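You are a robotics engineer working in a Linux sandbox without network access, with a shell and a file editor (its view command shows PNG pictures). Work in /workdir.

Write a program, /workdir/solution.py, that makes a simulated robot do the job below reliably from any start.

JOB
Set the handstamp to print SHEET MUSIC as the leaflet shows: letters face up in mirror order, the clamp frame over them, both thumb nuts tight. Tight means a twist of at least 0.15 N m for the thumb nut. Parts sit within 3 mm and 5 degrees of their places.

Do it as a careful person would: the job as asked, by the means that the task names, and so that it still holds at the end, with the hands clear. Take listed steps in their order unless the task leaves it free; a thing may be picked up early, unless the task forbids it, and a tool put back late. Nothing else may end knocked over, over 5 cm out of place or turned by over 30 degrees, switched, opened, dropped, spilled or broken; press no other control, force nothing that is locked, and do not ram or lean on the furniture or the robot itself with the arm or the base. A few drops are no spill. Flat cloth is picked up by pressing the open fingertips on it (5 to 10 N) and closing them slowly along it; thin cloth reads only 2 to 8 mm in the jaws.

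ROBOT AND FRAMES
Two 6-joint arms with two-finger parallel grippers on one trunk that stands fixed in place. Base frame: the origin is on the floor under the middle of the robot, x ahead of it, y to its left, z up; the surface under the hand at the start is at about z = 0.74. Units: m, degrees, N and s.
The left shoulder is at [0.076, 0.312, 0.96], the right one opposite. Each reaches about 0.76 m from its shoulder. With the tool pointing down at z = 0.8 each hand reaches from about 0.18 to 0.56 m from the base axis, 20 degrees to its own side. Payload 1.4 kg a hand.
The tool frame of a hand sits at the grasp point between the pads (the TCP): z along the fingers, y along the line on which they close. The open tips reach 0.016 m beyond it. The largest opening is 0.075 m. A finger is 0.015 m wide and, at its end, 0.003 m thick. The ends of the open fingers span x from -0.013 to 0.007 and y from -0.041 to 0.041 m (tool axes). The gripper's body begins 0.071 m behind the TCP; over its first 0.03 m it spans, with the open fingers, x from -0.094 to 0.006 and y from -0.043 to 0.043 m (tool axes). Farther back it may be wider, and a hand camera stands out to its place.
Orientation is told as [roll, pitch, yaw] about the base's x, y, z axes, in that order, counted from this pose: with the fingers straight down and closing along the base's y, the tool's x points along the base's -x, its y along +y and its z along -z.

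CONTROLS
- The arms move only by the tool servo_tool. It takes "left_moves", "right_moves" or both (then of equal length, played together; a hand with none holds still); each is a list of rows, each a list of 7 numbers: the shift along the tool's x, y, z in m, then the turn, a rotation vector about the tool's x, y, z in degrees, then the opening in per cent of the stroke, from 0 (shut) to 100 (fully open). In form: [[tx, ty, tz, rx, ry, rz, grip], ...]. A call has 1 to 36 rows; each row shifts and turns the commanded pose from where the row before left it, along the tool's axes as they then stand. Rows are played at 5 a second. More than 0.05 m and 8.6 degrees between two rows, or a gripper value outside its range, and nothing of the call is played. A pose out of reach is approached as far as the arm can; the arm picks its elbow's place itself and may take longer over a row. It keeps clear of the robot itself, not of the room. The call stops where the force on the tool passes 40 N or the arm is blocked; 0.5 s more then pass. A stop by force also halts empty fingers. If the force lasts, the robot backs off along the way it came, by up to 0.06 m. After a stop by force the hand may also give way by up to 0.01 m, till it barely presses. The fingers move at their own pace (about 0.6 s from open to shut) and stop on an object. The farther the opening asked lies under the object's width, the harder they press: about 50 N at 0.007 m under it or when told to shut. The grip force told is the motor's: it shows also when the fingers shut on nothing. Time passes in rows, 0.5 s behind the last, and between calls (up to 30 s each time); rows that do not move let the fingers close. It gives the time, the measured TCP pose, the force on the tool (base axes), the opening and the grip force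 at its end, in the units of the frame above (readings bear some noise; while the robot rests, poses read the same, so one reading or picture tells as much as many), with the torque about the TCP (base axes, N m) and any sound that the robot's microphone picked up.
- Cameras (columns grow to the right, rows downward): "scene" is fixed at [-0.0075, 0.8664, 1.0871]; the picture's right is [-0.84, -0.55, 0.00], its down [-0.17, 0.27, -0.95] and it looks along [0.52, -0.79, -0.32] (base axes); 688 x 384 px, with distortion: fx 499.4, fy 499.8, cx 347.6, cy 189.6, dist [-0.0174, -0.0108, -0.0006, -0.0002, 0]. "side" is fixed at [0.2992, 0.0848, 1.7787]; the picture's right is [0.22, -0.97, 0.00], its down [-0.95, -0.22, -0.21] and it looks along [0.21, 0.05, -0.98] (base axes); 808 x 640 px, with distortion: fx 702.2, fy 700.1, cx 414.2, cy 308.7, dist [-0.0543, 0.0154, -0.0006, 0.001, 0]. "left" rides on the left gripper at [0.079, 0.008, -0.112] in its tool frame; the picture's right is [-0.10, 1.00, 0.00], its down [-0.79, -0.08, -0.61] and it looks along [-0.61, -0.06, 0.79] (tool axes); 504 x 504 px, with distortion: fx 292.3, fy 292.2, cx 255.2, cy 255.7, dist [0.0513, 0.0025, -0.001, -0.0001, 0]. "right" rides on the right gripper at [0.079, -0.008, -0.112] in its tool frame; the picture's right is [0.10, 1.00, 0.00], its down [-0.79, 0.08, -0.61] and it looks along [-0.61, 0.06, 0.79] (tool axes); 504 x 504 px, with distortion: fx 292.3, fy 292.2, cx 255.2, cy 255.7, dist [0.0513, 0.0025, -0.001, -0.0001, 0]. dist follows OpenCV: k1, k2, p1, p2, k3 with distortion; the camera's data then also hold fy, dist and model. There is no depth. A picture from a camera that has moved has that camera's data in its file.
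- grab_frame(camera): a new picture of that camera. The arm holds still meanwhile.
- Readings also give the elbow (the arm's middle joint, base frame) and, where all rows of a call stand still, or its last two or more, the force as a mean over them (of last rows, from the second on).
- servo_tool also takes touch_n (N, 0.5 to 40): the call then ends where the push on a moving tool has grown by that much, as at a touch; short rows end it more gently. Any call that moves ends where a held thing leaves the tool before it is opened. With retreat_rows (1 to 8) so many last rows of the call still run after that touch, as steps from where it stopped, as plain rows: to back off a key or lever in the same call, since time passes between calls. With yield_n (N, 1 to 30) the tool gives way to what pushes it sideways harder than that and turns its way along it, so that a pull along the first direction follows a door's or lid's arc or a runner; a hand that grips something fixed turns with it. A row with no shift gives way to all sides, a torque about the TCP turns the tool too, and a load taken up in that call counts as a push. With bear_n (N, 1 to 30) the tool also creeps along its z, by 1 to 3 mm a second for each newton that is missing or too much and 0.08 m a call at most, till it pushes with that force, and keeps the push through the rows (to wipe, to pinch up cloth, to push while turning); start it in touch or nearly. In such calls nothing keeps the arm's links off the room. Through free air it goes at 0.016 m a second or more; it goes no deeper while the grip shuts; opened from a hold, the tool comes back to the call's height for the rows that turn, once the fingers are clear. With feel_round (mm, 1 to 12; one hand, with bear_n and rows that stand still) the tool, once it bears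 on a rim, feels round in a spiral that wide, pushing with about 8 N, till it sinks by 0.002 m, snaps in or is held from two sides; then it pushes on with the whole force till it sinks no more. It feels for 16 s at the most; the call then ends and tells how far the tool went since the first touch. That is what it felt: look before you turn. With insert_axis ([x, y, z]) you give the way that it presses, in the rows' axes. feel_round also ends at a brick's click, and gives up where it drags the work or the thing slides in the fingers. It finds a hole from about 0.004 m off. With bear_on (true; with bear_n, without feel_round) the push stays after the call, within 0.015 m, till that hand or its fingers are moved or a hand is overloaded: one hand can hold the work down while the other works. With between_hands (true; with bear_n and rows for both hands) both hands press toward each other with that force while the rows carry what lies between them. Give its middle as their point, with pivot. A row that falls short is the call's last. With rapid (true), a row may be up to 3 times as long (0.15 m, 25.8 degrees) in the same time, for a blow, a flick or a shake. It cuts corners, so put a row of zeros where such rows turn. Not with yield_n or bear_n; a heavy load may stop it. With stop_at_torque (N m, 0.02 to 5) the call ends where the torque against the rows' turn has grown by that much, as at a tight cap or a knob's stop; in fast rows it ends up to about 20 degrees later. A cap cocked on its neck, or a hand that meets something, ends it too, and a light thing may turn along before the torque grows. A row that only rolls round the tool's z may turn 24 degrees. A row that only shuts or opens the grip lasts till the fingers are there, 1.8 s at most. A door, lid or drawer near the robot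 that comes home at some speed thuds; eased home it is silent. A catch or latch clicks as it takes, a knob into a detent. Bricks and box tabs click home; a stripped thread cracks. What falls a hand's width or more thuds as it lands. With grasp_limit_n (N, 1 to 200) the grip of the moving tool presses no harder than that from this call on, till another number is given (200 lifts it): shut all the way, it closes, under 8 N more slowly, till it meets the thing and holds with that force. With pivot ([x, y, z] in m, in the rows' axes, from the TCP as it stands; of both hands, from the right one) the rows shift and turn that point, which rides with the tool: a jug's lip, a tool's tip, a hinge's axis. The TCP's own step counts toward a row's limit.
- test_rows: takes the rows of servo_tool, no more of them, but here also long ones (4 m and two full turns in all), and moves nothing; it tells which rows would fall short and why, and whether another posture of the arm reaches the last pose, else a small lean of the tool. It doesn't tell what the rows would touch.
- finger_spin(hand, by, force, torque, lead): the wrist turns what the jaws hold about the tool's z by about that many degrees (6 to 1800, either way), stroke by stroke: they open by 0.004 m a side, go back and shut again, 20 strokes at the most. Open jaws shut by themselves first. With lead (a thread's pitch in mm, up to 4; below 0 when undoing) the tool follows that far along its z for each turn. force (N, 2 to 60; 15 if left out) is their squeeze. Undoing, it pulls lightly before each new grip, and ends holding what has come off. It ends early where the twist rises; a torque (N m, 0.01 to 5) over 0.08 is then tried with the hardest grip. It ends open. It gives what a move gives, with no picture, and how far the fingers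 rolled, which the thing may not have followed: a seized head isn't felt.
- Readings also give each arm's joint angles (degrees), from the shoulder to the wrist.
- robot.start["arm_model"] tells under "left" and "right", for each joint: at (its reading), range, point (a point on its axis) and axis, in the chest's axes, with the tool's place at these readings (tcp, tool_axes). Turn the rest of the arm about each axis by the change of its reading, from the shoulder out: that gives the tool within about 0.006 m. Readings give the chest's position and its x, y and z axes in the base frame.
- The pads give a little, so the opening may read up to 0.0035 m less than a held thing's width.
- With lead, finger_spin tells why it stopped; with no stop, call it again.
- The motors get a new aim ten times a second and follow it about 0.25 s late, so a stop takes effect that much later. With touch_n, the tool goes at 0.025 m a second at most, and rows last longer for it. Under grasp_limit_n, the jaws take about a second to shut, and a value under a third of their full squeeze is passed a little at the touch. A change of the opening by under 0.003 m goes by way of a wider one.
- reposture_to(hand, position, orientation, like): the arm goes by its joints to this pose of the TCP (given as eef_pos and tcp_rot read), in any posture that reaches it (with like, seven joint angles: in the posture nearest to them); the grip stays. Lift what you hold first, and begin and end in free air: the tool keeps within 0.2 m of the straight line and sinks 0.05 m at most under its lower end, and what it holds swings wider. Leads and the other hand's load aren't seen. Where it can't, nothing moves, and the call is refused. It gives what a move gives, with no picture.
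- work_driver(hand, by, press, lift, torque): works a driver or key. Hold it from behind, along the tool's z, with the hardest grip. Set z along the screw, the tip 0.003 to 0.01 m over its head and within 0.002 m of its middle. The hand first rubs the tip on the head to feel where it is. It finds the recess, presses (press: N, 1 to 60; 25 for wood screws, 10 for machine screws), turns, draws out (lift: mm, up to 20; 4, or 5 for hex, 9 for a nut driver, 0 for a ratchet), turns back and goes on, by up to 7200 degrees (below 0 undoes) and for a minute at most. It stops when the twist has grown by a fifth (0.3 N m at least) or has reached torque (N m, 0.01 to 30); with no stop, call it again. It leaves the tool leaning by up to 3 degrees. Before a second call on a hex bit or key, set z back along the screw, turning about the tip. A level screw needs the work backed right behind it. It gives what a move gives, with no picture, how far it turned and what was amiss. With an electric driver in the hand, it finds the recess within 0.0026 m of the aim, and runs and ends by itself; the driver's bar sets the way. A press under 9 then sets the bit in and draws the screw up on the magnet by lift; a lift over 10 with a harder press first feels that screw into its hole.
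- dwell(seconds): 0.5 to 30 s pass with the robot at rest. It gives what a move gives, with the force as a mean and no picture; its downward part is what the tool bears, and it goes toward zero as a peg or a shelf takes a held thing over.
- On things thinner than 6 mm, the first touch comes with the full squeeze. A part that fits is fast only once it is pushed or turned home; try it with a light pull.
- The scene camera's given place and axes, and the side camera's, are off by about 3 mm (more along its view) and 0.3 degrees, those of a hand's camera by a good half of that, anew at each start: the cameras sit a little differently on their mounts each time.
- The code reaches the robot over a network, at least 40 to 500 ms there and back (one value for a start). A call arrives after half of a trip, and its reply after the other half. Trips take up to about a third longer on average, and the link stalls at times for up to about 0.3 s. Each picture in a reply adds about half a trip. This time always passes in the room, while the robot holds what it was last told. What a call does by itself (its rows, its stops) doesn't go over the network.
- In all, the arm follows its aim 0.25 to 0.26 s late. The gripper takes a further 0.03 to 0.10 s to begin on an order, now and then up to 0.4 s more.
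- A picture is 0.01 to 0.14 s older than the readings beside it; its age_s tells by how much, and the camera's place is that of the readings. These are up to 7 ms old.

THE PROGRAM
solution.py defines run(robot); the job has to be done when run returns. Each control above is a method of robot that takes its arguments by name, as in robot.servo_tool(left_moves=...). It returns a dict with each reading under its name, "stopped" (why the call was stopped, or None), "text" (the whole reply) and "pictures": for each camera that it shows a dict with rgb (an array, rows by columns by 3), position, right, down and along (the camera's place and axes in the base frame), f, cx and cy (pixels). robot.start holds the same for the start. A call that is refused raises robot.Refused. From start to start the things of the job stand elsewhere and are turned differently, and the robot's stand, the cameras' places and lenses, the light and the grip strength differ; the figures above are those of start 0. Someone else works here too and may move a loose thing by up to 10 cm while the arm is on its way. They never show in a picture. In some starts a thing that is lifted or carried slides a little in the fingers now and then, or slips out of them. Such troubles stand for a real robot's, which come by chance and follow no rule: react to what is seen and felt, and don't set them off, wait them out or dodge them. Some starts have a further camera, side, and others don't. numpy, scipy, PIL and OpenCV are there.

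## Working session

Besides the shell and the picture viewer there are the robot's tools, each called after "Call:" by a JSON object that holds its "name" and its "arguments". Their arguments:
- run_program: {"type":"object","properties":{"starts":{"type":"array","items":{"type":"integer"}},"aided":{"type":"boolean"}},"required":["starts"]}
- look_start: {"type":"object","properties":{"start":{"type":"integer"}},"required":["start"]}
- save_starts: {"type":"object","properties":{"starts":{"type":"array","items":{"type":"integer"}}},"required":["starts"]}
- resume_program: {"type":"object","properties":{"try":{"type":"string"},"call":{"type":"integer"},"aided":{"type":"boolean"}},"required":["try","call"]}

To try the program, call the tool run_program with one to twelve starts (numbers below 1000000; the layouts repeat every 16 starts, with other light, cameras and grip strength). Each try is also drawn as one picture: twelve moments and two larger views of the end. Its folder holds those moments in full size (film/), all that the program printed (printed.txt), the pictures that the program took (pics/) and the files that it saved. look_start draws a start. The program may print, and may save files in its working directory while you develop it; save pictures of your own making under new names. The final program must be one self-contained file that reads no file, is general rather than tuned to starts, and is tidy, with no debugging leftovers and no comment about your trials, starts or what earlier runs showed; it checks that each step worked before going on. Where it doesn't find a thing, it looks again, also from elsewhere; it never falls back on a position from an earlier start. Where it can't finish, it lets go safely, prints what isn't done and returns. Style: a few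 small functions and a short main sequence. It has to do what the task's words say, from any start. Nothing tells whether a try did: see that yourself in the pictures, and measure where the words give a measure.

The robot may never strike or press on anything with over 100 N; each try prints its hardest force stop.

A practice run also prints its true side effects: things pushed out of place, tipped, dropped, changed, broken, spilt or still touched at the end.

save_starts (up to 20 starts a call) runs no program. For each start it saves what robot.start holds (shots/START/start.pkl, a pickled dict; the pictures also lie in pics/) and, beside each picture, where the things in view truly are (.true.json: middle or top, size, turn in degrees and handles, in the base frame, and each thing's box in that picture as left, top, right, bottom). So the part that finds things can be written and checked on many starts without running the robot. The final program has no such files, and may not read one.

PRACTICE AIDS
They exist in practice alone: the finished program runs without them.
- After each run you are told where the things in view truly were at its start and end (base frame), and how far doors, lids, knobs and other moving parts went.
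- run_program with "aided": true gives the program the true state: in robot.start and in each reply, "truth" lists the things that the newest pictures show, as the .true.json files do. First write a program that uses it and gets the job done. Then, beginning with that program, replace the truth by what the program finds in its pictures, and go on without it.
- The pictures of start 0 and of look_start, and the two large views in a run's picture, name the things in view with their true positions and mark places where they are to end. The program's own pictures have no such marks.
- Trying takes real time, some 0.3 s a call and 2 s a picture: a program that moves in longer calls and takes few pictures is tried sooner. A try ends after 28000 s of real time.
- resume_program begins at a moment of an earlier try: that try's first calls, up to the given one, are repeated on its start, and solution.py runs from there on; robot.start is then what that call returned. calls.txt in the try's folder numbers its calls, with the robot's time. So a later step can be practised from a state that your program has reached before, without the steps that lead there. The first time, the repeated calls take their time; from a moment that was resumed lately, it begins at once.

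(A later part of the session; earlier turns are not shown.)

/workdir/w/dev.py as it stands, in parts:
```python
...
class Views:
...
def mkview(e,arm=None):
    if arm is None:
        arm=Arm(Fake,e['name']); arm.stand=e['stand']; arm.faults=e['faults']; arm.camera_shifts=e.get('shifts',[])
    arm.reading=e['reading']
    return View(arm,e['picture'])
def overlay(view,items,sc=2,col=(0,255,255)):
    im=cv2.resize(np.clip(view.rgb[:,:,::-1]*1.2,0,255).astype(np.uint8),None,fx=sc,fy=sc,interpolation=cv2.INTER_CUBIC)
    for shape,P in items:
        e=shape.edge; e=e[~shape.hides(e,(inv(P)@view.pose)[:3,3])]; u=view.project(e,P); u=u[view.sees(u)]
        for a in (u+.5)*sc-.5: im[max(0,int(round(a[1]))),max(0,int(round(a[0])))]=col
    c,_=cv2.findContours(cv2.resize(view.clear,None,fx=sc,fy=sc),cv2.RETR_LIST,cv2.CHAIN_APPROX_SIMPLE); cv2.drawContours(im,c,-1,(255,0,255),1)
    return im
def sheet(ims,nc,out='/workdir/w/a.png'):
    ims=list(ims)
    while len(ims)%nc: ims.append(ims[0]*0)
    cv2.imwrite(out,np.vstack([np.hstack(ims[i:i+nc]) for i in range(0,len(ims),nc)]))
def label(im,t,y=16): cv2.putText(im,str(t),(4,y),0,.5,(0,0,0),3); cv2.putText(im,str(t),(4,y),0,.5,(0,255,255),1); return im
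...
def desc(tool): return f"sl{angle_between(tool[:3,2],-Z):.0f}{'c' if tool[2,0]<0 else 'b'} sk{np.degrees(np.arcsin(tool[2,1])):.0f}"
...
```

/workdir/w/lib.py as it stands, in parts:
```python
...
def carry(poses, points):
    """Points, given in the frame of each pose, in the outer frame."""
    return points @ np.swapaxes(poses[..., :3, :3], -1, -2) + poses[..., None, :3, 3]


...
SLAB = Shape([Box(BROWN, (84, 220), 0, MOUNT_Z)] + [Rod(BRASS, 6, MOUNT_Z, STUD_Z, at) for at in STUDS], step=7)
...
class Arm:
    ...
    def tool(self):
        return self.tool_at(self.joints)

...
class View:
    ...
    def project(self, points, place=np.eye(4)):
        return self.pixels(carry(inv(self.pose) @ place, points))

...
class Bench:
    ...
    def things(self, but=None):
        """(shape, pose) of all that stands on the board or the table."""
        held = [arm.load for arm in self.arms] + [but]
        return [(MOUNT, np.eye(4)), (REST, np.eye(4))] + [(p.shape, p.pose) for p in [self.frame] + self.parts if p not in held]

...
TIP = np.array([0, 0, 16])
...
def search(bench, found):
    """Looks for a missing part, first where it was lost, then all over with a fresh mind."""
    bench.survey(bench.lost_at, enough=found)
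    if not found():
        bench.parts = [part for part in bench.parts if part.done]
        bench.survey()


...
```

Call:
{"name": "resume_program", "arguments": {"try": "033_start7", "call": 380}}

```text
start 7: the program ran to its end; ended at 765 s after 10 calls; force stops 0; side effects: none; picture: runs/036_start7/film.png
truly, at the start (base frame, m): letter s block middle [0.364, -0.066, 0.758], turned 151.0 degrees; letter h block middle [0.587, 0.389, 0.765], turned 174.0 degrees; letter e block middle [0.625, -0.051, 0.765], turned 15.0 degrees; letter e block middle [0.392, 0.538, 0.758], turned 136.0 degrees; letter t block middle [0.508, 0.316, 0.765], turned 145.0 degrees; letter m block middle [0.328, 0.451, 0.758], turned -23.0 degrees; letter u block middle [0.486, -0.018, 0.765], turned 20.0 degrees; letter s block middle [0.607, -0.14, 0.765], turned -145.0 degrees; letter i block middle [0.684, 0.389, 0.749], turned -158.0 degrees; letter c block middle [0.315, 0.151, 0.758], turned -51.0 degrees; clamp frame middle [0.587, 0.15, 0.764], turned -90.0 degrees; thumb nut middle [0.617, 0.306, 0.754], turned 169.0 degrees; thumb nut middle [0.413, 0.184, 0.754], turned -25.0 degrees; pink t-shirt middle [0.539, -0.425, 0.775], its own corners (two of the hem, then the upper outer ends) [[0.458, -0.421, 0.742], [0.534, -0.402, 0.741], [0.555, -0.524, 0.741], [0.478, -0.352, 0.743]], the middle of its top edge [0.63, -0.478, 0.742], 17% lying open; closet door middle [0.227, -0.666, 1.056], slid to 0.88 (shut 0.0, open 0.88); stamp mount middle [0.485, 0.15, 0.768], turned -90.0 degrees
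truly, at the end (base frame, m): letter s block middle [0.463, 0.148, 0.779], turned -90.0 degrees; letter h block middle [0.504, 0.127, 0.779], turned 90.0 degrees; letter e block middle [0.504, 0.17, 0.779], turned -90.0 degrees; letter e block middle [0.504, 0.148, 0.779], turned -90.0 degrees; letter t block middle [0.504, 0.191, 0.779], turned -90.0 degrees; letter m block middle [0.464, 0.105, 0.779], turned -90.0 degrees; letter u block middle [0.464, 0.126, 0.779], turned -90.0 degrees; letter s block middle [0.504, 0.105, 0.779], turned -89.0 degrees; letter i block middle [0.26, 0.09, 0.749], turned 59.0 degrees; letter c block middle [0.315, 0.151, 0.758], turned -51.0 degrees; clamp frame middle [0.587, 0.15, 0.764], turned -90.0 degrees; thumb nut middle [0.617, 0.305, 0.754], turned 169.0 degrees; thumb nut middle [0.413, 0.184, 0.754], turned -25.0 degrees; stamp mount middle [0.484, 0.148, 0.768], turned -90.0 degrees; stamp project board middle [0.515, 0.15, 0.743], turned -90.0 degrees; frame rest middle [0.587, 0.15, 0.754], turned -90.0 degrees
truly, parts that move: closet door slides from 0 (shut) to 880 (open) mm: 880 at the start, 880 to 880 on the way, 880 at the end
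0 0 760 left hand would fall short: row 23 (row 23: the arm would meet the robot's body; short by 0.011 m and 0.0 degrees; no clear posture reaches the last pose from here; it does with the tool turned by [0.0, 30.0, 0.0] degrees about the base axes)
0 -30 760 left hand would fall short: row 8, 9, 10, 11, 12, 13, 14, 15, 16, 17, 18, 19, 20, 21, 22, 23 (row 8: the arm would meet the robot's body; short by 0.005 m and 0.0 degrees; no clear posture reaches the last pose from here)
90 0 760 left hand would fall short: row 5, 6, 7, 8, 9, 10, 11, 12, 13, 14, 15, 16, 17, 18, 19, 20, 21, 22, 23 (row 5: joint 6 at its end (
90 30 760 left hand would fall short: row 17, 18, 19, 20, 21, 22, 23 (row 17: joint 6 at its end (1 is at the shoulder); short by 0.008 m an
-90 0 760 left hand would fall short: row 17, 18, 19, 20, 21, 22, 23 (row 17: the arm would meet the robot's body; short by 0.006 m and 0.0 
180 0 760 left hand would fall short: row 1, 2, 3, 4, 5, 6, 7, 8, 9, 10, 11, 12, 13, 14, 15, 16, 17, 18, 19, 20, 21, 22, 23 (row 1: joint 6 
60 30 760 left hand would fall short: row 19, 20, 21, 22, 23 (row 19: the arm would meet the robot's body; short by 0.007 m and 0.0 degrees;
0 0 900 every row is in reach
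0 30 900 left hand would fall short: row 1, 2, 3, 4, 5, 6, 7, 8, 9 (row 1: joint 4 at its end (1 is at the shoulder); short by 0.035 m and 
-60 -30 760 left hand would fall short: row 16, 17, 18, 19, 20, 21, 22, 23 (row 16: the arm would meet the robot's body; short by 0.008 m and
```

```bash
cd /workdir/w
cat > t46.py <<'EOF'
"""outcome of each set_down"""
import re,sys,glob
for d in sorted(glob.glob(f'../runs/{sys.argv[1]}_start*'),key=lambda s:int(s.split('start')[1])):
    L=[l.rstrip() for l in open(d+'/log.txt')]
    for i,l in enumerate(L):
        if ' set_down ' in l:
            prev=[x for x in L[:i] if ' take ' in x][-1].split(' take ')[1]; why=L[i-1].split(': ')[-1][:14] if ': ' in L[i-1] else ''
            nxt=[x for x in L[i+1:] if ' take ' in x or ' search ' in x][:1]
            f=lambda s:re.sub(r'\s+',' ',s.replace('BLOCK ','').replace('.]',']').replace('. ',' '))
            print(d.split('start')[1],l.split()[1],f(prev),'|',why,f(l.split('set_down ')[1]),'|',f(' '.join(nxt[0].split()[3:]))[:42] if nxt else '')
EOF
python3 t46.py 033
```

```text
1 v46 left E [-156 -34 11] up1.00 sl35c sk-0 |  [-170 -60 11] up1.00 sl31c sk-0 | take left E [-167 -64 11] up1.00 sl34c sk-
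1 v49 left E [-167 -64 11] up1.00 sl34c sk-0 |  [-170 -60 11] up1.00 sl35c sk-1 | take left E [-169 -64 11] up1.00 sl34c sk0
1 v65 left E [173 -4 10] up1.00 sl56c sk5 |  [-50 200 18] up1.00 sl55c sk5 | search [-50 200 0]
1 v68 left None [-36 125 19] up-1.00 sl49c sk-0 |  [-170 -60 10] up-1.00 sl50c sk0 | take right None [-168 -62 11] up-1.00 sl49
1 v72 right None [-168 -62 11] up-1.00 sl49c sk-0 | no place to pu [-50 200 17] up-1.00 sl55c sk0 | take right None [-41 203 17] up-1.00 sl49c
1 v75 right None [-41 203 17] up-1.00 sl49c sk0 |  [-170 -60 10] up-1.00 sl48c sk1 | take right None [-172 -58 11] up-1.00 sl50
1 v78 right None [-172 -58 11] up-1.00 sl50c sk-0 | no place to pu [-50 200 17] up-1.00 sl54c sk-0 | take left None [-48 203 19] up-1.00 sl33c 
1 v80 left None [-48 203 19] up-1.00 sl33c sk-0 |  [-170 -60 10] up-1.00 sl32c sk0 | 
2 v54 right E [ -78 -253 18] up1.00 sl0c sk0 |  [-130 -80 11] up1.00 sl0c sk-0 | take left E [-130 -81 12] up1.00 sl10b sk-
2 v88 left None [191 157 1] up0.00 sl35c sk-0 | no place to pu [-130 20 2] up-0.00 sl35c sk-0 | take right None [-131 20 2] up0.02 sl34c s
2 v91 right None [-131 20 2] up0.02 sl34c sk0 |  [-207 -145 13] up0.96 sl40b sk0 | take left T [-195 94 12] up1.00 sl6b sk0
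3 v35 right S [ 90 -333 17] up1.00 sl30c sk0 |  [-150 -120 11] up1.00 sl30c sk-1 | take left S [-149 -120 11] up1.00 sl5c sk-
3 v46 left E [-206 147 11] up1.00 sl5b sk0 |  [-150 -120 11] up1.00 sl3b sk0 | take left E [-150 -120 10] up1.00 sl5b sk0
3 v53 right E [ 144 -195 17] up1.00 sl35c sk-0 | it does not li [-150 -120 11] up1.00 sl35c sk-0 | take left E [-151 -121 11] up1.00 sl4b sk0
3 v69 right U [ 37 -366 15] up1.00 sl24c sk1 |  [-150 -120 11] up1.00 sl22c sk-1 | take left U [-151 -116 11] up1.00 sl16b sk
3 v76 left S [ 50 -157 17] up1.00 sl30c sk8 |  [-150 -120 11] up1.00 sl30c sk2 | take left S [-150 -120 11] up1.00 sl9b sk0
3 v88 left C [-101 -37 11] up1.00 sl5b sk-0 |  [-150 -120 11] up1.00 sl4b sk-0 | take left C [-150 -121 9] up1.00 sl5b sk0
4 v40 left S [ -31 -408 10] up1.00 sl45c sk0 |  [-190 -140 11] up1.00 sl49c sk1 | take left S [-183 -150 12] up1.00 sl5c sk0
4 v47 left H [-79 160 17] up1.00 sl5b sk-0 |  [-230 -220 11] up1.00 sl4b sk0 | take left H [-232 -218 9] up1.00 sl6b sk0
4 v50 left H [-232 -218 9] up1.00 sl6b sk0 |  [-230 -220 11] up1.00 sl5b sk0 | take left H [-230 -219 10] up1.00 sl6b sk-
4 v62 left E [ -85 -348 18] up1.00 sl22c sk16 | it does not li [-230 -220 11] up1.00 sl14c sk0 | take left None [-229 -246 0] up0.00 sl15b 
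4 v66 left None [-229 -246 0] up0.00 sl15b sk0 |  [ -47 -205 20] up0.96 sl60c sk-0 | take left E [ -51 -200 18] up1.00 sl10c sk
4 v98 left C [ 107 -217 17] up1.00 sl45c sk-0 |  [-190 -140 11] up1.00 sl42c sk-0 | take left C [-189 -141 11] up1.00 sl0b sk-
4 v112 left NUT None [-102 288 3] up1.00 sl7c sk1 |  [-190 -140 3] up1.00 sl9b sk-0 | take left NUT None [-187 -139 2] up1.00 sl
5 v53 right E [ 99 -273 16] up1.00 sl20c sk-0 |  [-230 100 11] up1.00 sl21c sk0 | take left E [-231 101 10] up1.00 sl25c sk0
5 v56 left E [-231 101 10] up1.00 sl25c sk0 |  [-190 -20 11] up1.00 sl23c sk1 | take left E [-189 -23 10] up1.00 sl24c sk0
5 v63 left E [-114 -82 11] up1.00 sl20c sk0 |  [-130 -40 11] up1.00 sl20c sk-1 | take left E [-131 -39 11] up1.00 sl19c sk0
5 v78 left U [ -46 -215 19] up1.00 sl40c sk-8 |  [-130 -40 11] up1.00 sl40c sk-2 | take right U [-130 -41 12] up1.00 sl6c sk-
5 v81 right U [-130 -41 12] up1.00 sl6c sk-0 | it does not li [-130 -40 11] up1.00 sl6c sk-0 | take right U [-131 -39 11] up1.00 sl5c sk-
5 v100 right S [-146 59 10] up1.00 sl10c sk0 | it did not go  [-130 -40 11] up1.00 sl12c sk-0 | take right S [-130 -36 11] up1.00 sl9c sk-
5 v103 right S [-130 -36 11] up1.00 sl9c sk-0 |  [-130 -40 11] up1.00 sl10c sk-0 | take right S [-130 -39 11] up1.00 sl9c sk-
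5 v114 right S [-130 -39 11] up1.00 sl9c sk-0 | it did not go  [-130 -40 11] up1.00 sl9b sk-1 | take right S [-133 -50 11] up1.00 sl10c sk
5 v117 right S [-133 -50 11] up1.00 sl10c sk0 |  [-130 -40 11] up1.00 sl11c sk0 | take right S [-130 -38 11] up1.00 sl9c sk-
5 v128 right S [-130 -38 11] up1.00 sl9c sk-0 | it did not go  [-130 -40 11] up1.00 sl9c sk-0 | take right S [-130 -40 11] up1.00 sl10c sk
5 v139 right S [-130 -40 11] up1.00 sl10c sk-0 | it did not go  [-130 -40 11] up1.00 sl9c sk-0 | take right S [-130 -40 11] up1.00 sl9c sk-
6 v36 left S [-70 -64 18] up1.00 sl20c sk0 |  [-190 -60 11] up1.00 sl21c sk0 | take left S [-189 -61 10] up1.00 sl20c sk0
6 v45 left H [ 28 251 18] up1.00 sl10b sk-8 | it does not li [-190 -60 11] up1.00 sl5b sk-0 | take left H [-189 -58 11] up1.00 sl5b sk-0
6 v48 left H [-189 -58 11] up1.00 sl5b sk-0 |  [-190 -60 11] up1.00 sl4b sk-1 | take left H [-191 -58 10] up1.00 sl5b sk0
6 v55 left E [-14 185 18] up1.00 sl5b sk0 |  [-190 -60 11] up1.00 sl4b sk1 | take left E [-190 -61 10] up1.00 sl6b sk-0
6 v62 right E [ -88 -272 17] up1.00 sl0c sk-0 |  [-190 -60 11] up1.00 sl1c sk0 | take left E [-186 -58 10] up1.00 sl5b sk-0
6 v65 left E [-186 -58 10] up1.00 sl5b sk-0 | it does not li [-190 -60 11] up1.00 sl5b sk-0 | take left E [-192 -61 9] up1.00 sl5b sk-0
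6 v71 left None [ 82 404 1] up0.00 sl24c sk-0 |  [-190 -60 2] up-0.01 sl24c sk-0 | take right None [-183 -59 2] up-0.01 sl20b
6 v74 right None [-183 -59 2] up-0.01 sl20b sk-0 |  [-185 -60 13] up0.96 sl56c sk-0 | take left T [-190 -61 10] up1.00 sl19c sk-
6 v91 right U [ 42 -319 17] up1.00 sl0b sk0 |  [-190 -160 11] up1.00 sl1c sk0 | take left U [-191 -163 10] up1.00 sl5b sk0
6 v99 right None [-133 36 3] up-0.13 sl32b sk0 |  [-185 -60 14] up0.96 sl40c sk0 | take right None [ -51 -393 1] up0.00 sl5c 
6 v102 right None [ -51 -393 1] up0.00 sl5c sk-0 |  [-190 -160 2] up0.00 sl6c sk-0 | take right None [-191 -160 2] up-0.01 sl31
6 v105 right None [-191 -160 2] up-0.01 sl31b sk-0 |  [-233 25 13] up0.96 sl47c sk-1 | take left S [-230 23 12] up1.00 sl4b sk-0
6 v108 left S [-230 23 12] up1.00 sl4b sk-0 |  [-190 -160 11] up1.00 sl3b sk-0 | take left S [-191 -159 11] up1.00 sl4b sk0
6 v115 left I [149 260 18] up1.00 sl35c sk0 |  [-190 -160 11] up1.00 sl38c sk-1 | take left I [-189 -160 12] up1.00 sl4b sk-
6 v153 left NUT None [190 29 2] up1.00 sl49c sk0 |  [-190 -60 3] up1.00 sl50c sk0 | take left NUT None [-188 -62 3] up1.00 sl2
7 v39 right S [ 123 -293 17] up1.00 sl40c sk-0 |  [-130 -120 11] up1.00 sl43c sk1 | take left S [-131 -116 11] up1.00 sl0c sk0
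7 v48 left H [103 241 19] up1.00 sl14c sk-0 | it does not li [-130 -120 11] up1.00 sl14c sk-0 | take left None [200 239 2] up-0.00 sl40c s
7 v51 left None [200 239 2] up-0.00 sl40c sk-0 |  [-230 -60 2] up0.00 sl41c sk-0 | take left None [-228 -63 1] up0.00 sl20b s
7 v55 left H [-130 -121 11] up1.00 sl0b sk-0 |  [-130 -120 11] up1.00 sl1c sk-0 | take left H [-131 -120 10] up1.00 sl4b sk-
7 v62 left E [-94 390 10] up1.00 sl1c sk-1 |  [-130 -120 11] up1.00 sl2c sk0 | take left E [-129 -122 10] up1.00 sl0b sk0
7 v71 left E [ 140 -204 17] up1.00 sl47c sk-16 |  [-130 -120 11] up1.00 sl51c sk1 | take left None [-226 -60 1] up0.01 sl25b s
7 v97 left U [ 1 -170 18] up1.00 sl20c sk0 | it did not go  [-130 -120 11] up1.00 sl21c sk0 | take left U [-129 -120 11] up1.00 sl4b sk-
8 v47 right None [ -19 -385 2] up-0.00 sl5c sk-0 |  [-170 -100 2] up0.00 sl6c sk0 | take left None [-171 -102 1] up0.00 sl20b 
8 v50 left None [-171 -102 1] up0.00 sl20b sk-0 |  [-170 -105 13] up0.96 sl56c sk0 | take left None [-361 -131 13] up-1.00 sl40
8 v58 left H [-40 148 18] up1.00 sl15b sk-0 |  [-170 -100 11] up1.00 sl14b sk1 | take left None [-107 -57 3] up-0.00 sl22b 
9 v61 left T [ 32 228 17] up1.00 sl0c sk0 |  [-130 -20 11] up1.00 sl1c sk-0 | take left T [-130 -24 10] up1.00 sl6b sk-0
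9 v70 left None [-50 418 2] up-0.00 sl25c sk-0 |  [-130 -120 2] up0.00 sl25c sk-0 | take right None [-131 -120 1] up0.01 sl24b
9 v73 right None [-131 -120 1] up0.01 sl24b sk-0 |  [-125 -20 13] up0.96 sl56c sk2 | search [-125 -20 0]
9 v82 right U [ 186 -263 11] up1.00 sl28c sk-24 |  [-130 -20 11] up1.00 sl16c sk2 | take right U [-129 -21 12] up1.00 sl14c sk
9 v97 right C [ -74 -285 18] up1.00 sl25c sk0 |  [-130 -20 11] up1.00 sl26c sk-1 | take left C [-130 -19 12] up1.00 sl6b sk-0
9 v105 left FRAME None [103 1 16] up1.00 sl11b sk-8 | no place to pu [-130 -20 -4] up1.00 sl11b sk-8 | 
10 v60 left None [140 21 18] up-1.00 sl57c sk-25 |  [ 50 -200 17] up-1.00 sl57c sk-24 | take left None [223 205 5] up-0.13 sl42c s
11 v52 left H [185 261 11] up1.00 sl35c sk-0 | it did not go  [-150 120 11] up1.00 sl38c sk-0 | take right H [-147 121 12] up1.00 sl6c sk0
11 v55 right H [-147 121 12] up1.00 sl6c sk0 |  [-150 120 11] up1.00 sl6c sk-0 | take right H [-151 120 10] up1.00 sl5c sk-
11 v68 left E [-155 23 11] up1.00 sl1c sk1 |  [-190 60 11] up1.00 sl1c sk-1 | take right E [-191 61 10] up1.00 sl15c sk-
11 v71 right E [-191 61 10] up1.00 sl15c sk-0 |  [-190 60 11] up1.00 sl16c sk-0 | take right E [-190 58 11] up1.00 sl15c sk-
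11 v78 left T [ 89 201 18] up1.00 sl15c sk0 |  [-190 60 11] up1.00 sl15c sk0 | take right T [-188 63 9] up1.00 sl20c sk-0
11 v81 right T [-188 63 9] up1.00 sl20c sk-0 |  [-190 60 11] up1.00 sl20c sk1 | take right T [-190 60 11] up1.00 sl19c sk0
11 v88 left None [189 178 2] up-0.00 sl40c sk-0 | no place to pu [-190 60 2] up0.01 sl41c sk0 | take right None [-113 -259 2] up0.00 sl30b
11 v91 right None [-113 -259 2] up0.00 sl30b sk0 |  [-185 60 13] up0.96 sl51c sk3 | search [-185 60 0]
11 v95 left None [-164 48 1] up0.00 sl15b sk0 |  [-47 195 20] up0.96 sl60c sk0 | search [-47 195 0]
11 v99 right M [-51 203 18] up1.00 sl17b sk8 | it does not li [-190 60 11] up1.00 sl15b sk0 | take right M [-191 59 11] up1.00 sl0b sk-0
11 v106 right U [ 178 -161 11] up1.00 sl17b sk-16 |  [-190 60 11] up1.00 sl4b sk-2 | take right U [-189 61 11] up1.00 sl0b sk0
11 v122 left None [-254 146 3] up-0.12 sl27b sk-0 |  [-185 60 14] up0.96 sl52c sk1 | search [-185 60 0]
11 v126 left None [-208 99 2] up-0.00 sl35c sk-0 |  [-185 63 13] up0.96 sl38b sk-0 | take left None [-234 31 2] up0.00 sl30b sk
12 v55 left H [ 36 349 18] up1.00 sl45c sk-8 | it did not go  [-210 20 11] up1.00 sl51c sk1 | take left H [-210 21 10] up1.00 sl44c sk0
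12 v73 left E [-90 340 18] up1.00 sl40c sk-0 | it did not go  [-210 20 11] up1.00 sl42c sk1 | take left None [-152 38 0] up-0.00 sl15b s
12 v76 left None [-152 38 0] up-0.00 sl15b sk-0 |  [ -45 -203 20] up0.96 sl59c sk0 | take left E [ -51 -202 19] up1.00 sl45c sk
12 v89 left E [ -51 -202 19] up1.00 sl45c sk-0 | it did not go  [-210 20 11] up1.00 sl24c sk-0 | take left E [-202 34 11] up1.00 sl39c sk0
12 v103 left None [-135 97 3] up-0.13 sl32b sk-1 |  [-205 23 14] up0.96 sl41c sk2 | take right None [-114 -96 2] up0.00 sl25b 
12 v106 right None [-114 -96 2] up0.00 sl25b sk-0 |  [-165 -57 13] up0.96 sl45c sk-0 | take left E [-173 -61 11] up1.00 sl14b sk-
12 v109 left E [-173 -61 11] up1.00 sl14b sk-0 |  [-170 -60 11] up1.00 sl13b sk-1 | take left E [-171 -59 9] up1.00 sl15b sk-0
12 v116 left T [-124 223 5] up-0.14 sl43c sk-0 |  [-225 143 14] up0.96 sl42b sk-1 | search [-225 143 0]
12 v125 left M [ 95 260 18] up1.00 sl29c sk16 |  [-170 -60 11] up1.00 sl20c sk-0 | take right M [-166 -61 10] up1.00 sl10c sk
12 v136 right M [-166 -61 10] up1.00 sl10c sk-0 | it did not go  [-170 -60 11] up1.00 sl13c sk-0 | take right M [-166 -60 11] up1.00 sl10c sk
12 v147 right M [-166 -60 11] up1.00 sl10c sk-0 | it did not go  [-170 -60 11] up1.00 sl12c sk0 | take right M [-167 -60 10] up1.00 sl10c sk
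12 v162 left U [-149 -326 11] up1.00 sl57c sk-16 | it did not go  [-170 -60 11] up1.00 sl61c sk-0 | search [-170 -60 0]
12 v175 left U [-167 -66 11] up1.00 sl30c sk-0 | it did not go  [-170 -60 11] up1.00 sl29c sk0 | take right U [-169 -62 11] up1.00 sl16c sk
12 v187 right U [-169 -62 11] up1.00 sl16c sk0 | it did not go  [-170 -60 11] up1.00 sl1b sk1 | take right U [-181 -52 13] up1.00 sl15c sk
12 v207 right C [ -80 -387 10] up1.00 sl25c sk-0 |  [-210 20 11] up1.00 sl26c sk2 | take left C [-208 20 13] up1.00 sl16b sk0
12 v219 left C [-208 20 13] up1.00 sl16b sk0 | it did not go  [-210 20 11] up1.00 sl15b sk-1 | take left C [-210 22 10] up1.00 sl15b sk-0
12 v222 left C [-210 22 10] up1.00 sl15b sk-0 |  [-210 20 11] up1.00 sl14b sk-2 | take left C [-210 19 8] up1.00 sl15b sk-0
12 v233 left C [-210 19 8] up1.00 sl15b sk-0 | it did not go  [-210 20 11] up1.00 sl15b sk-1 | take left C [-208 18 9] up1.00 sl15b sk-0
12 v244 left C [-208 18 9] up1.00 sl15b sk-0 | it did not go  [-210 20 11] up1.00 sl17b sk-1 | take left C [-208 17 9] up1.00 sl15b sk-0
12 v247 left C [-208 17 9] up1.00 sl15b sk-0 |  [-210 20 11] up1.00 sl13b sk-0 | take left C [-210 20 10] up1.00 sl15b sk0
12 v258 left C [-210 20 10] up1.00 sl15b sk0 | it did not go  [-210 20 11] up1.00 sl15b sk-0 | take left C [-207 18 10] up1.00 sl15b sk0
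12 v261 left C [-207 18 10] up1.00 sl15b sk0 |  [-210 20 11] up1.00 sl13b sk0 | take left C [-211 21 9] up1.00 sl15b sk0
12 v273 right FRAME None [106 3 16] up1.00 sl18b sk16 | no place to pu [-210 20 -4] up1.00 sl18b sk16 | 
```

```bash
cd /workdir/w; cat > t47.py <<'EOF'
"""t47.py ncols run:id,id run:id ...  crops around the fingers with overlays"""
from dev import *
ims=[]
for a in sys.argv[2:]:
    run,ids=a.split(':'); V=Views(run.replace('s','_start'))
    for k in map(int,ids.split(',')):
        e=V[k]; v=mkview(e); b=e['bench']
        im=overlay(v,[(s,p) for s,p in b.things()[2:]]+[(SLAB,np.eye(4))],1,(255,255,0))
        if e['load']:
            for a in v.project(getattr(lib,e['load'][0]).edge[::2],v.arm.tool@e['load'][1]): cv2.circle(im,tuple(a.round().astype(int).tolist()),0,(0,0,255),-1)
        ims.append(label(np.ascontiguousarray(im[20:350,102:402]),f"{run} {k} {desc(v.arm.tool)} z{carry(v.arm.tool,[TIP])[0,2]:.0f}"))
sheet(ims,int(sys.argv[1]))
EOF
OMP_NUM_THREADS=1 python3 t47.py 5 033s11:120,121,122,125,126 033s8:48,49,50,57,58 033s12:101,102,103,72,73
```

```text
(no output)
```

View /workdir/w/a.png

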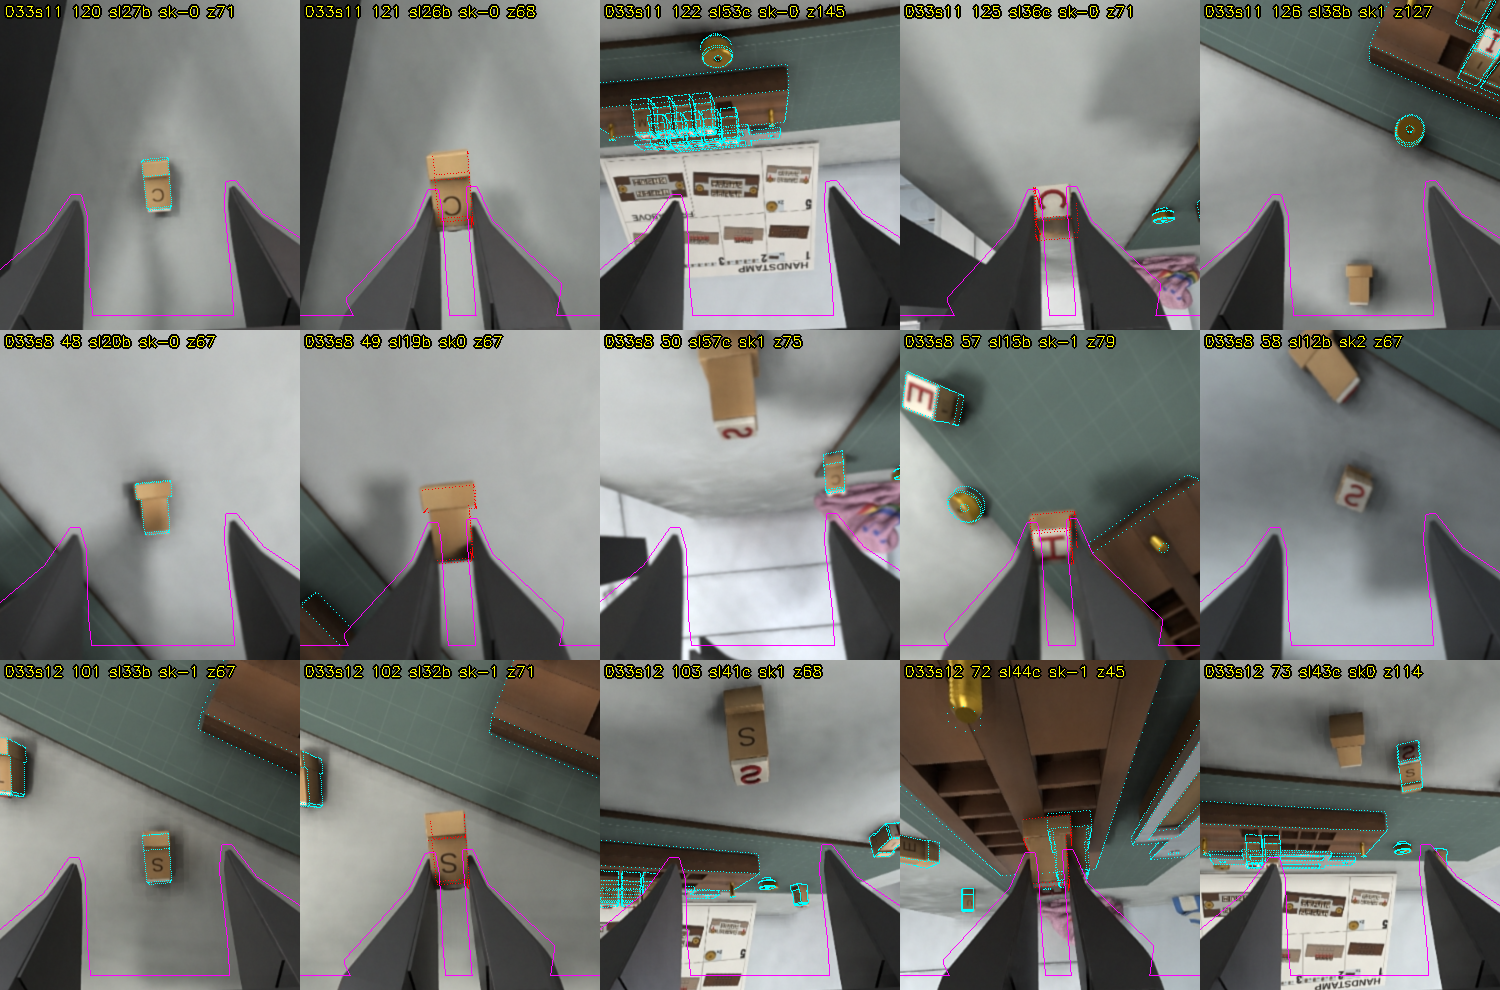

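```bash
cd /workdir; cat > w/t48.py <<'EOF'
"""seating attempts: in-hand pose before/after"""
import re,sys,glob
for d in sorted(glob.glob(f'/workdir/runs/{sys.argv[1]}'),key=lambda s:int(s.split('start')[1])):
    L=[l.rstrip() for l in open(d+'/log.txt')]; out=[]
    for i,l in enumerate(L):
        if ' seat_block ' in l:
            p=[float(x) for x in re.search(r'\[(.*?)\]',l).group(1).split()]; H=[]
            for x in L[i+1:]:
                if 'held' not in x: break
                H.append([[float(v) for v in g.split()] for g in re.findall(r'\[(.*?)\]',x)])
            arm=[x for x in L[:i] if ' take ' in x][-1].split(' take ')[1][0]
            s=f"{l.split()[1]} {arm} {p[0]:.0f},{p[1]:.0f} {l.split(']')[1].split()[0]}"
            if len(H)>2: print(d.split('start')[1],s,' | '.join(f"m{a[1][1]:.0f},{a[1][2]:.0f},{a[1][3]:.0f}> {b[0][3]-p[0]:.1f} {b[0][4]-p[1]:.1f} {b[0][5]-p[2]:.1f}" for a,b in zip(H[::2],H[1::2])))
            else: out.append(f"{H[1][0][5]-p[2]:.0f}" if len(H)>1 else '-')
    print(d.split('start')[1],'first time:',' '.join(out))
EOF
python3 w/t48.py '033_start*'; sed -n '/step12/,$p' runs/033_start4/log.txt | cut -c1-170 | head -14
```

```text
1 first time: 1 -0 2
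2 v40 r 20,-43 sl20c m0,-1,-1> -3.8 1.5 4.1 | m1,1,1> -3.7 1.4 5.0 | m-0,-1,1> -3.7 1.5 3.9
2 v48 l 20,-22 sl20c m-1,-3,-0> -0.2 -5.3 1.2 | m-1,-2,0> 0.1 -1.3 3.4
2 first time: 3 2
3 first time: 1 2 2 1 -1 -1 1 2 1 0
4 v86 l -20,0 sl1b m-1,-1,-0> -0.3 6.7 4.7 | m-0,-0,1> 0.0 -0.8 2.0
4 v92 l -20,22 sl6c m0,1,-0> 0.1 -12.5 -6.4 | m-0,-0,1> 0.3 -3.1 4.1
4 first time: 1 0 -0 1 1 0 2 0
5 v84 r -20,-22 sl5c m-0,-0,-0> -2.0 -12.2 -5.2 | m-5,-6,-3> -21.6 -11.0 10.2 | m-1,1,1> -0.2 1.5 1.5
5 v92 r -20,0 sl12c m-1,2,-0> 0.2 -6.8 -6.1 | m0,0,0> -1.5 -1.5 10.7 | m-2,0,-1> 0.4 -7.3 -5.1 | m0,0,0> -12.6 -4.5 11.4
5 v106 r -20,0 sl10c m0,2,-4> 1.1 0.8 12.4 | m1,4,-1> 0.3 10.8 9.6 | m-4,-5,-5> -21.7 -13.6 10.0 | m9,-11,10> 4.5 -4.5 16.7
5 v120 r -20,0 sl11c m0,1,-3> 0.6 -7.4 -6.3 | m0,0,0> -16.0 -2.5 9.1 | m1,1,-3> 0.5 -8.7 -8.1 | m0,0,0> -5.4 -3.0 11.4
5 v131 r -20,0 sl10c m-0,3,-5> 2.6 5.2 10.5 | m-1,2,-3> -0.3 -9.5 -8.2 | m0,0,0> 0.4 -8.0 -5.5 | m-10,-12,-12> -20.5 -3.8 9.1
5 v142 r -20,0 sl10c m1,6,-4> 2.8 7.3 10.3 | m6,8,4> 0.0 0.5 0.9
5 v152 r -20,43 sl20c m-1,2,-1> -0.5 1.2 11.1 | m3,2,4> -0.2 -5.1 -4.9 | m0,0,0> -21.2 -11.6 11.3 | m7,5,8> 0.0 -0.1 1.5
5 first time: 3 1 -0 -1 2 1 0
6 v39 l 20,-43 sl20c m0,-0,1> 4.5 0.1 -0.2 | m-0,-1,-0> -2.8 0.2 3.6
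6 v79 l 20,43 sl23c m-1,-2,0> -0.4 -2.4 5.2 | m-0,-1,-0> 0.2 -0.4 0.4
6 v85 l -20,-43 sl48c m-0,-1,1> -8.3 -5.9 11.6 | m-1,-1,0> -2.7 1.5 2.1
6 first time: 1 2 2 2 4 4 1
7 v65 l 20,0 sl1c m0,1,-1> 0.3 9.1 1.9 | m0,0,0> 0.2 0.8 1.5
7 v79 l 20,43 sl1c m-0,-1,-0> 0.3 -12.2 -8.4 | m0,-1,0> 0.7 0.0 0.8
7 v89 l -20,-22 sl21c m0,0,0> 0.0 2.4 5.5 | m0,0,0> 0.4 -7.2 5.1 | m0,0,0> -0.2 -6.4 5.1 | m0,0,0> 6.9 2.5 11.0
7 v100 l -20,-22 sl3b m-1,-0,-1> -0.6 5.7 6.1 | m0,0,0> -0.8 0.3 2.7
7 first time: -0 1 0 -0 3
8 first time: -3
9 v43 l 20,-22 sl24c m-0,-2,0> 0.3 -7.1 0.2 | m-1,-2,0> 0.2 -8.8 1.2 | m-0,-3,0> 0.2 -6.1 0.7 | m1,-4,2> -0.1 1.4 1.0
9 first time: 4 -0 -0 2 0 -3 2 0 4
10 v40 l 20,-43 sl7c m1,1,0> 0.4 -8.7 -5.8 | m5,-4,4> 1.0 -10.0 9.7 | m0,-1,1> -0.6 -1.2 0.3
10 first time: 
11 v44 l 20,-22 sl35c m-0,-2,-0> -6.0 -5.1 9.5 | m-1,-3,1> -4.2 -5.2 9.5 | m-1,-3,0> -5.1 -4.9 9.6 | m-1,-2,0> -3.1 -5.2 9.5
11 v62 l 20,0 sl26c m-0,-3,-0> -0.2 -6.3 2.5 | m4,2,1> 0.0 -0.5 0.0
11 first time: 2 1 0 1 0 1 2 0
12 v39 r 20,-43 sl21c m0,1,-1> 3.6 1.8 0.6 | m1,-0,2> 3.7 1.5 1.7
12 v47 l 20,-22 sl50c m-2,-3,0> -4.6 -4.2 10.2 | m-1,-3,1> 1.5 -3.4 10.4 | m-0,-2,0> -5.0 -6.3 9.7 | m-1,-2,0> -5.6 -4.4 10.2
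12 v65 l 20,0 sl43c m-0,-3,-0> -1.4 -4.3 10.3 | m-1,-3,0> -3.1 -4.2 10.3 | m-0,-3,0> -4.6 -4.2 10.2 | m-1,-4,0> -11.5 -4.1 10.4
12 v81 l 20,0 sl47c m-0,-5,-0> 0.7 -7.7 -1.3 | m-1,-4,-0> 0.9 -7.5 -1.4 | m-1,-4,0> 0.7 -7.0 -1.3 | m-1,-4,0> 0.4 -11.0 5.7
12 v92 l 20,0 sl42c m1,-2,-0> -6.1 -4.0 10.1 | m-1,-4,0> -5.7 -4.6 10.2 | m0,-4,1> -3.7 -4.3 10.1 | m-0,-5,1> 0.1 -2.6 -0.3
12 v128 r -20,-43 sl12c m-1,-3,-0> -4.0 2.4 5.8 | m-1,-4,1> -4.0 2.0 6.3 | m-2,-3,0> -4.0 2.9 5.9 | m0,-3,2> -3.5 1.1 5.5
12 v139 r -20,-43 sl12c m-4,-3,-0> -4.0 1.4 5.5 | m-2,-4,1> -3.8 1.0 6.5 | m-4,-3,2> -3.8 1.2 7.4 | m-5,-4,1> -4.8 1.1 6.9
12 v154 l -20,-22 sl55c m0,-5,0> 0.4 -7.3 10.1 | m0,0,0> 7.2 -6.6 8.9 | m-7,-4,2> -10.7 -5.5 9.6 | m2,-6,2> 4.9 -3.8 10.7
12 v167 l -20,-22 sl30c m-6,0,1> -5.1 0.4 11.0 | m0,0,0> 5.7 -3.9 9.9 | m0,0,0> 0.2 -7.5 -1.4 | m0,0,0> 1.4 -3.7 8.9
12 v179 r -20,-22 sl16c m-8,-1,0> 0.0 -4.9 3.6 | m-8,-2,2> 0.3 3.7 18.0 | m0,0,0> 7.1 1.8 12.3 | m-7,5,1> -0.9 18.2 9.6
12 v199 l -20,22 sl20c m-8,-3,2> 0.2 -3.0 5.5 | m0,0,0> 0.6 -5.3 1.9 | m-7,-7,-1> 0.4 -1.6 0.2
12 v211 l -20,43 sl13b m-8,-7,-0> -8.3 -6.1 0.3 | m-8,-8,0> -8.7 -5.0 3.6 | m-10,-9,0> -7.8 -2.2 9.7 | m-7,-8,2> -7.9 -6.2 0.6
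12 v225 l -20,43 sl14b m-8,-8,0> -8.6 -4.2 6.6 | m1,-8,-0> 12.1 -2.0 11.5 | m-9,-9,2> -9.1 -6.1 4.9 | m-9,-9,1> -8.8 -4.2 7.3
12 v236 l -20,43 sl15b m-8,-7,0> -8.9 -4.3 6.7 | m-8,-10,2> -8.8 -2.1 4.0 | m1,-4,-0> 5.6 -0.6 9.7 | m-9,-10,0> -9.0 -0.9 3.1
12 v250 l -20,43 sl14b m-8,-8,1> -8.8 -4.7 7.6 | m-9,-9,0> -8.8 -5.3 7.6 | m-9,-10,0> -8.8 -1.3 3.1 | m-8,-10,1> -8.8 -5.2 7.1
12 v264 l -20,43 sl14b m-7,-7,-1> -8.5 -8.4 8.6 | m2,-7,-2> 9.1 -1.9 10.8 | m-9,-10,1> -0.3 -0.3 -0.8
12 first time: 2 1 2 4 1 3
== step12 call 520 t 979.5 cpu 87
a thumb nut | n[ 161 -182]
c520 v134 1495s fetch NUT None [ 161. -182.    3.] up0.99
c520 v134 1496s take left NUT None [ 161. -182.    3.] up0.99 sl50c sk-0
c522 v135 1500s a thumb nut: it is no longer where it was
c522 v135 1500s search [ 161. -182.    0.]
c523 v135 1501s STOP stopped in row 6 (left hand): the force on the tool passed its limit at 40 N (the readings are from after the 
c523 v135 1501s a thumb nut: the left arm was stopped on its way
c525 v135 1504s search [ 161. -182.    0.]
c526 v135 1505s STOP stopped in row 2 (left hand): the force on the tool passed its limit at 40 N (the readings are from after the 
c526 v135 1505s a thumb nut: the left arm was stopped on its way
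c528 v135 1507s STOP stopped in row 1 (left hand): the force on the tool passed its limit at 40 N (the readings are from after the 
c528 v135 1507s search [ 161. -182.    0.]
c530 v136 1511s fetch NUT None [ 160. -180.    2.] up0.99
```

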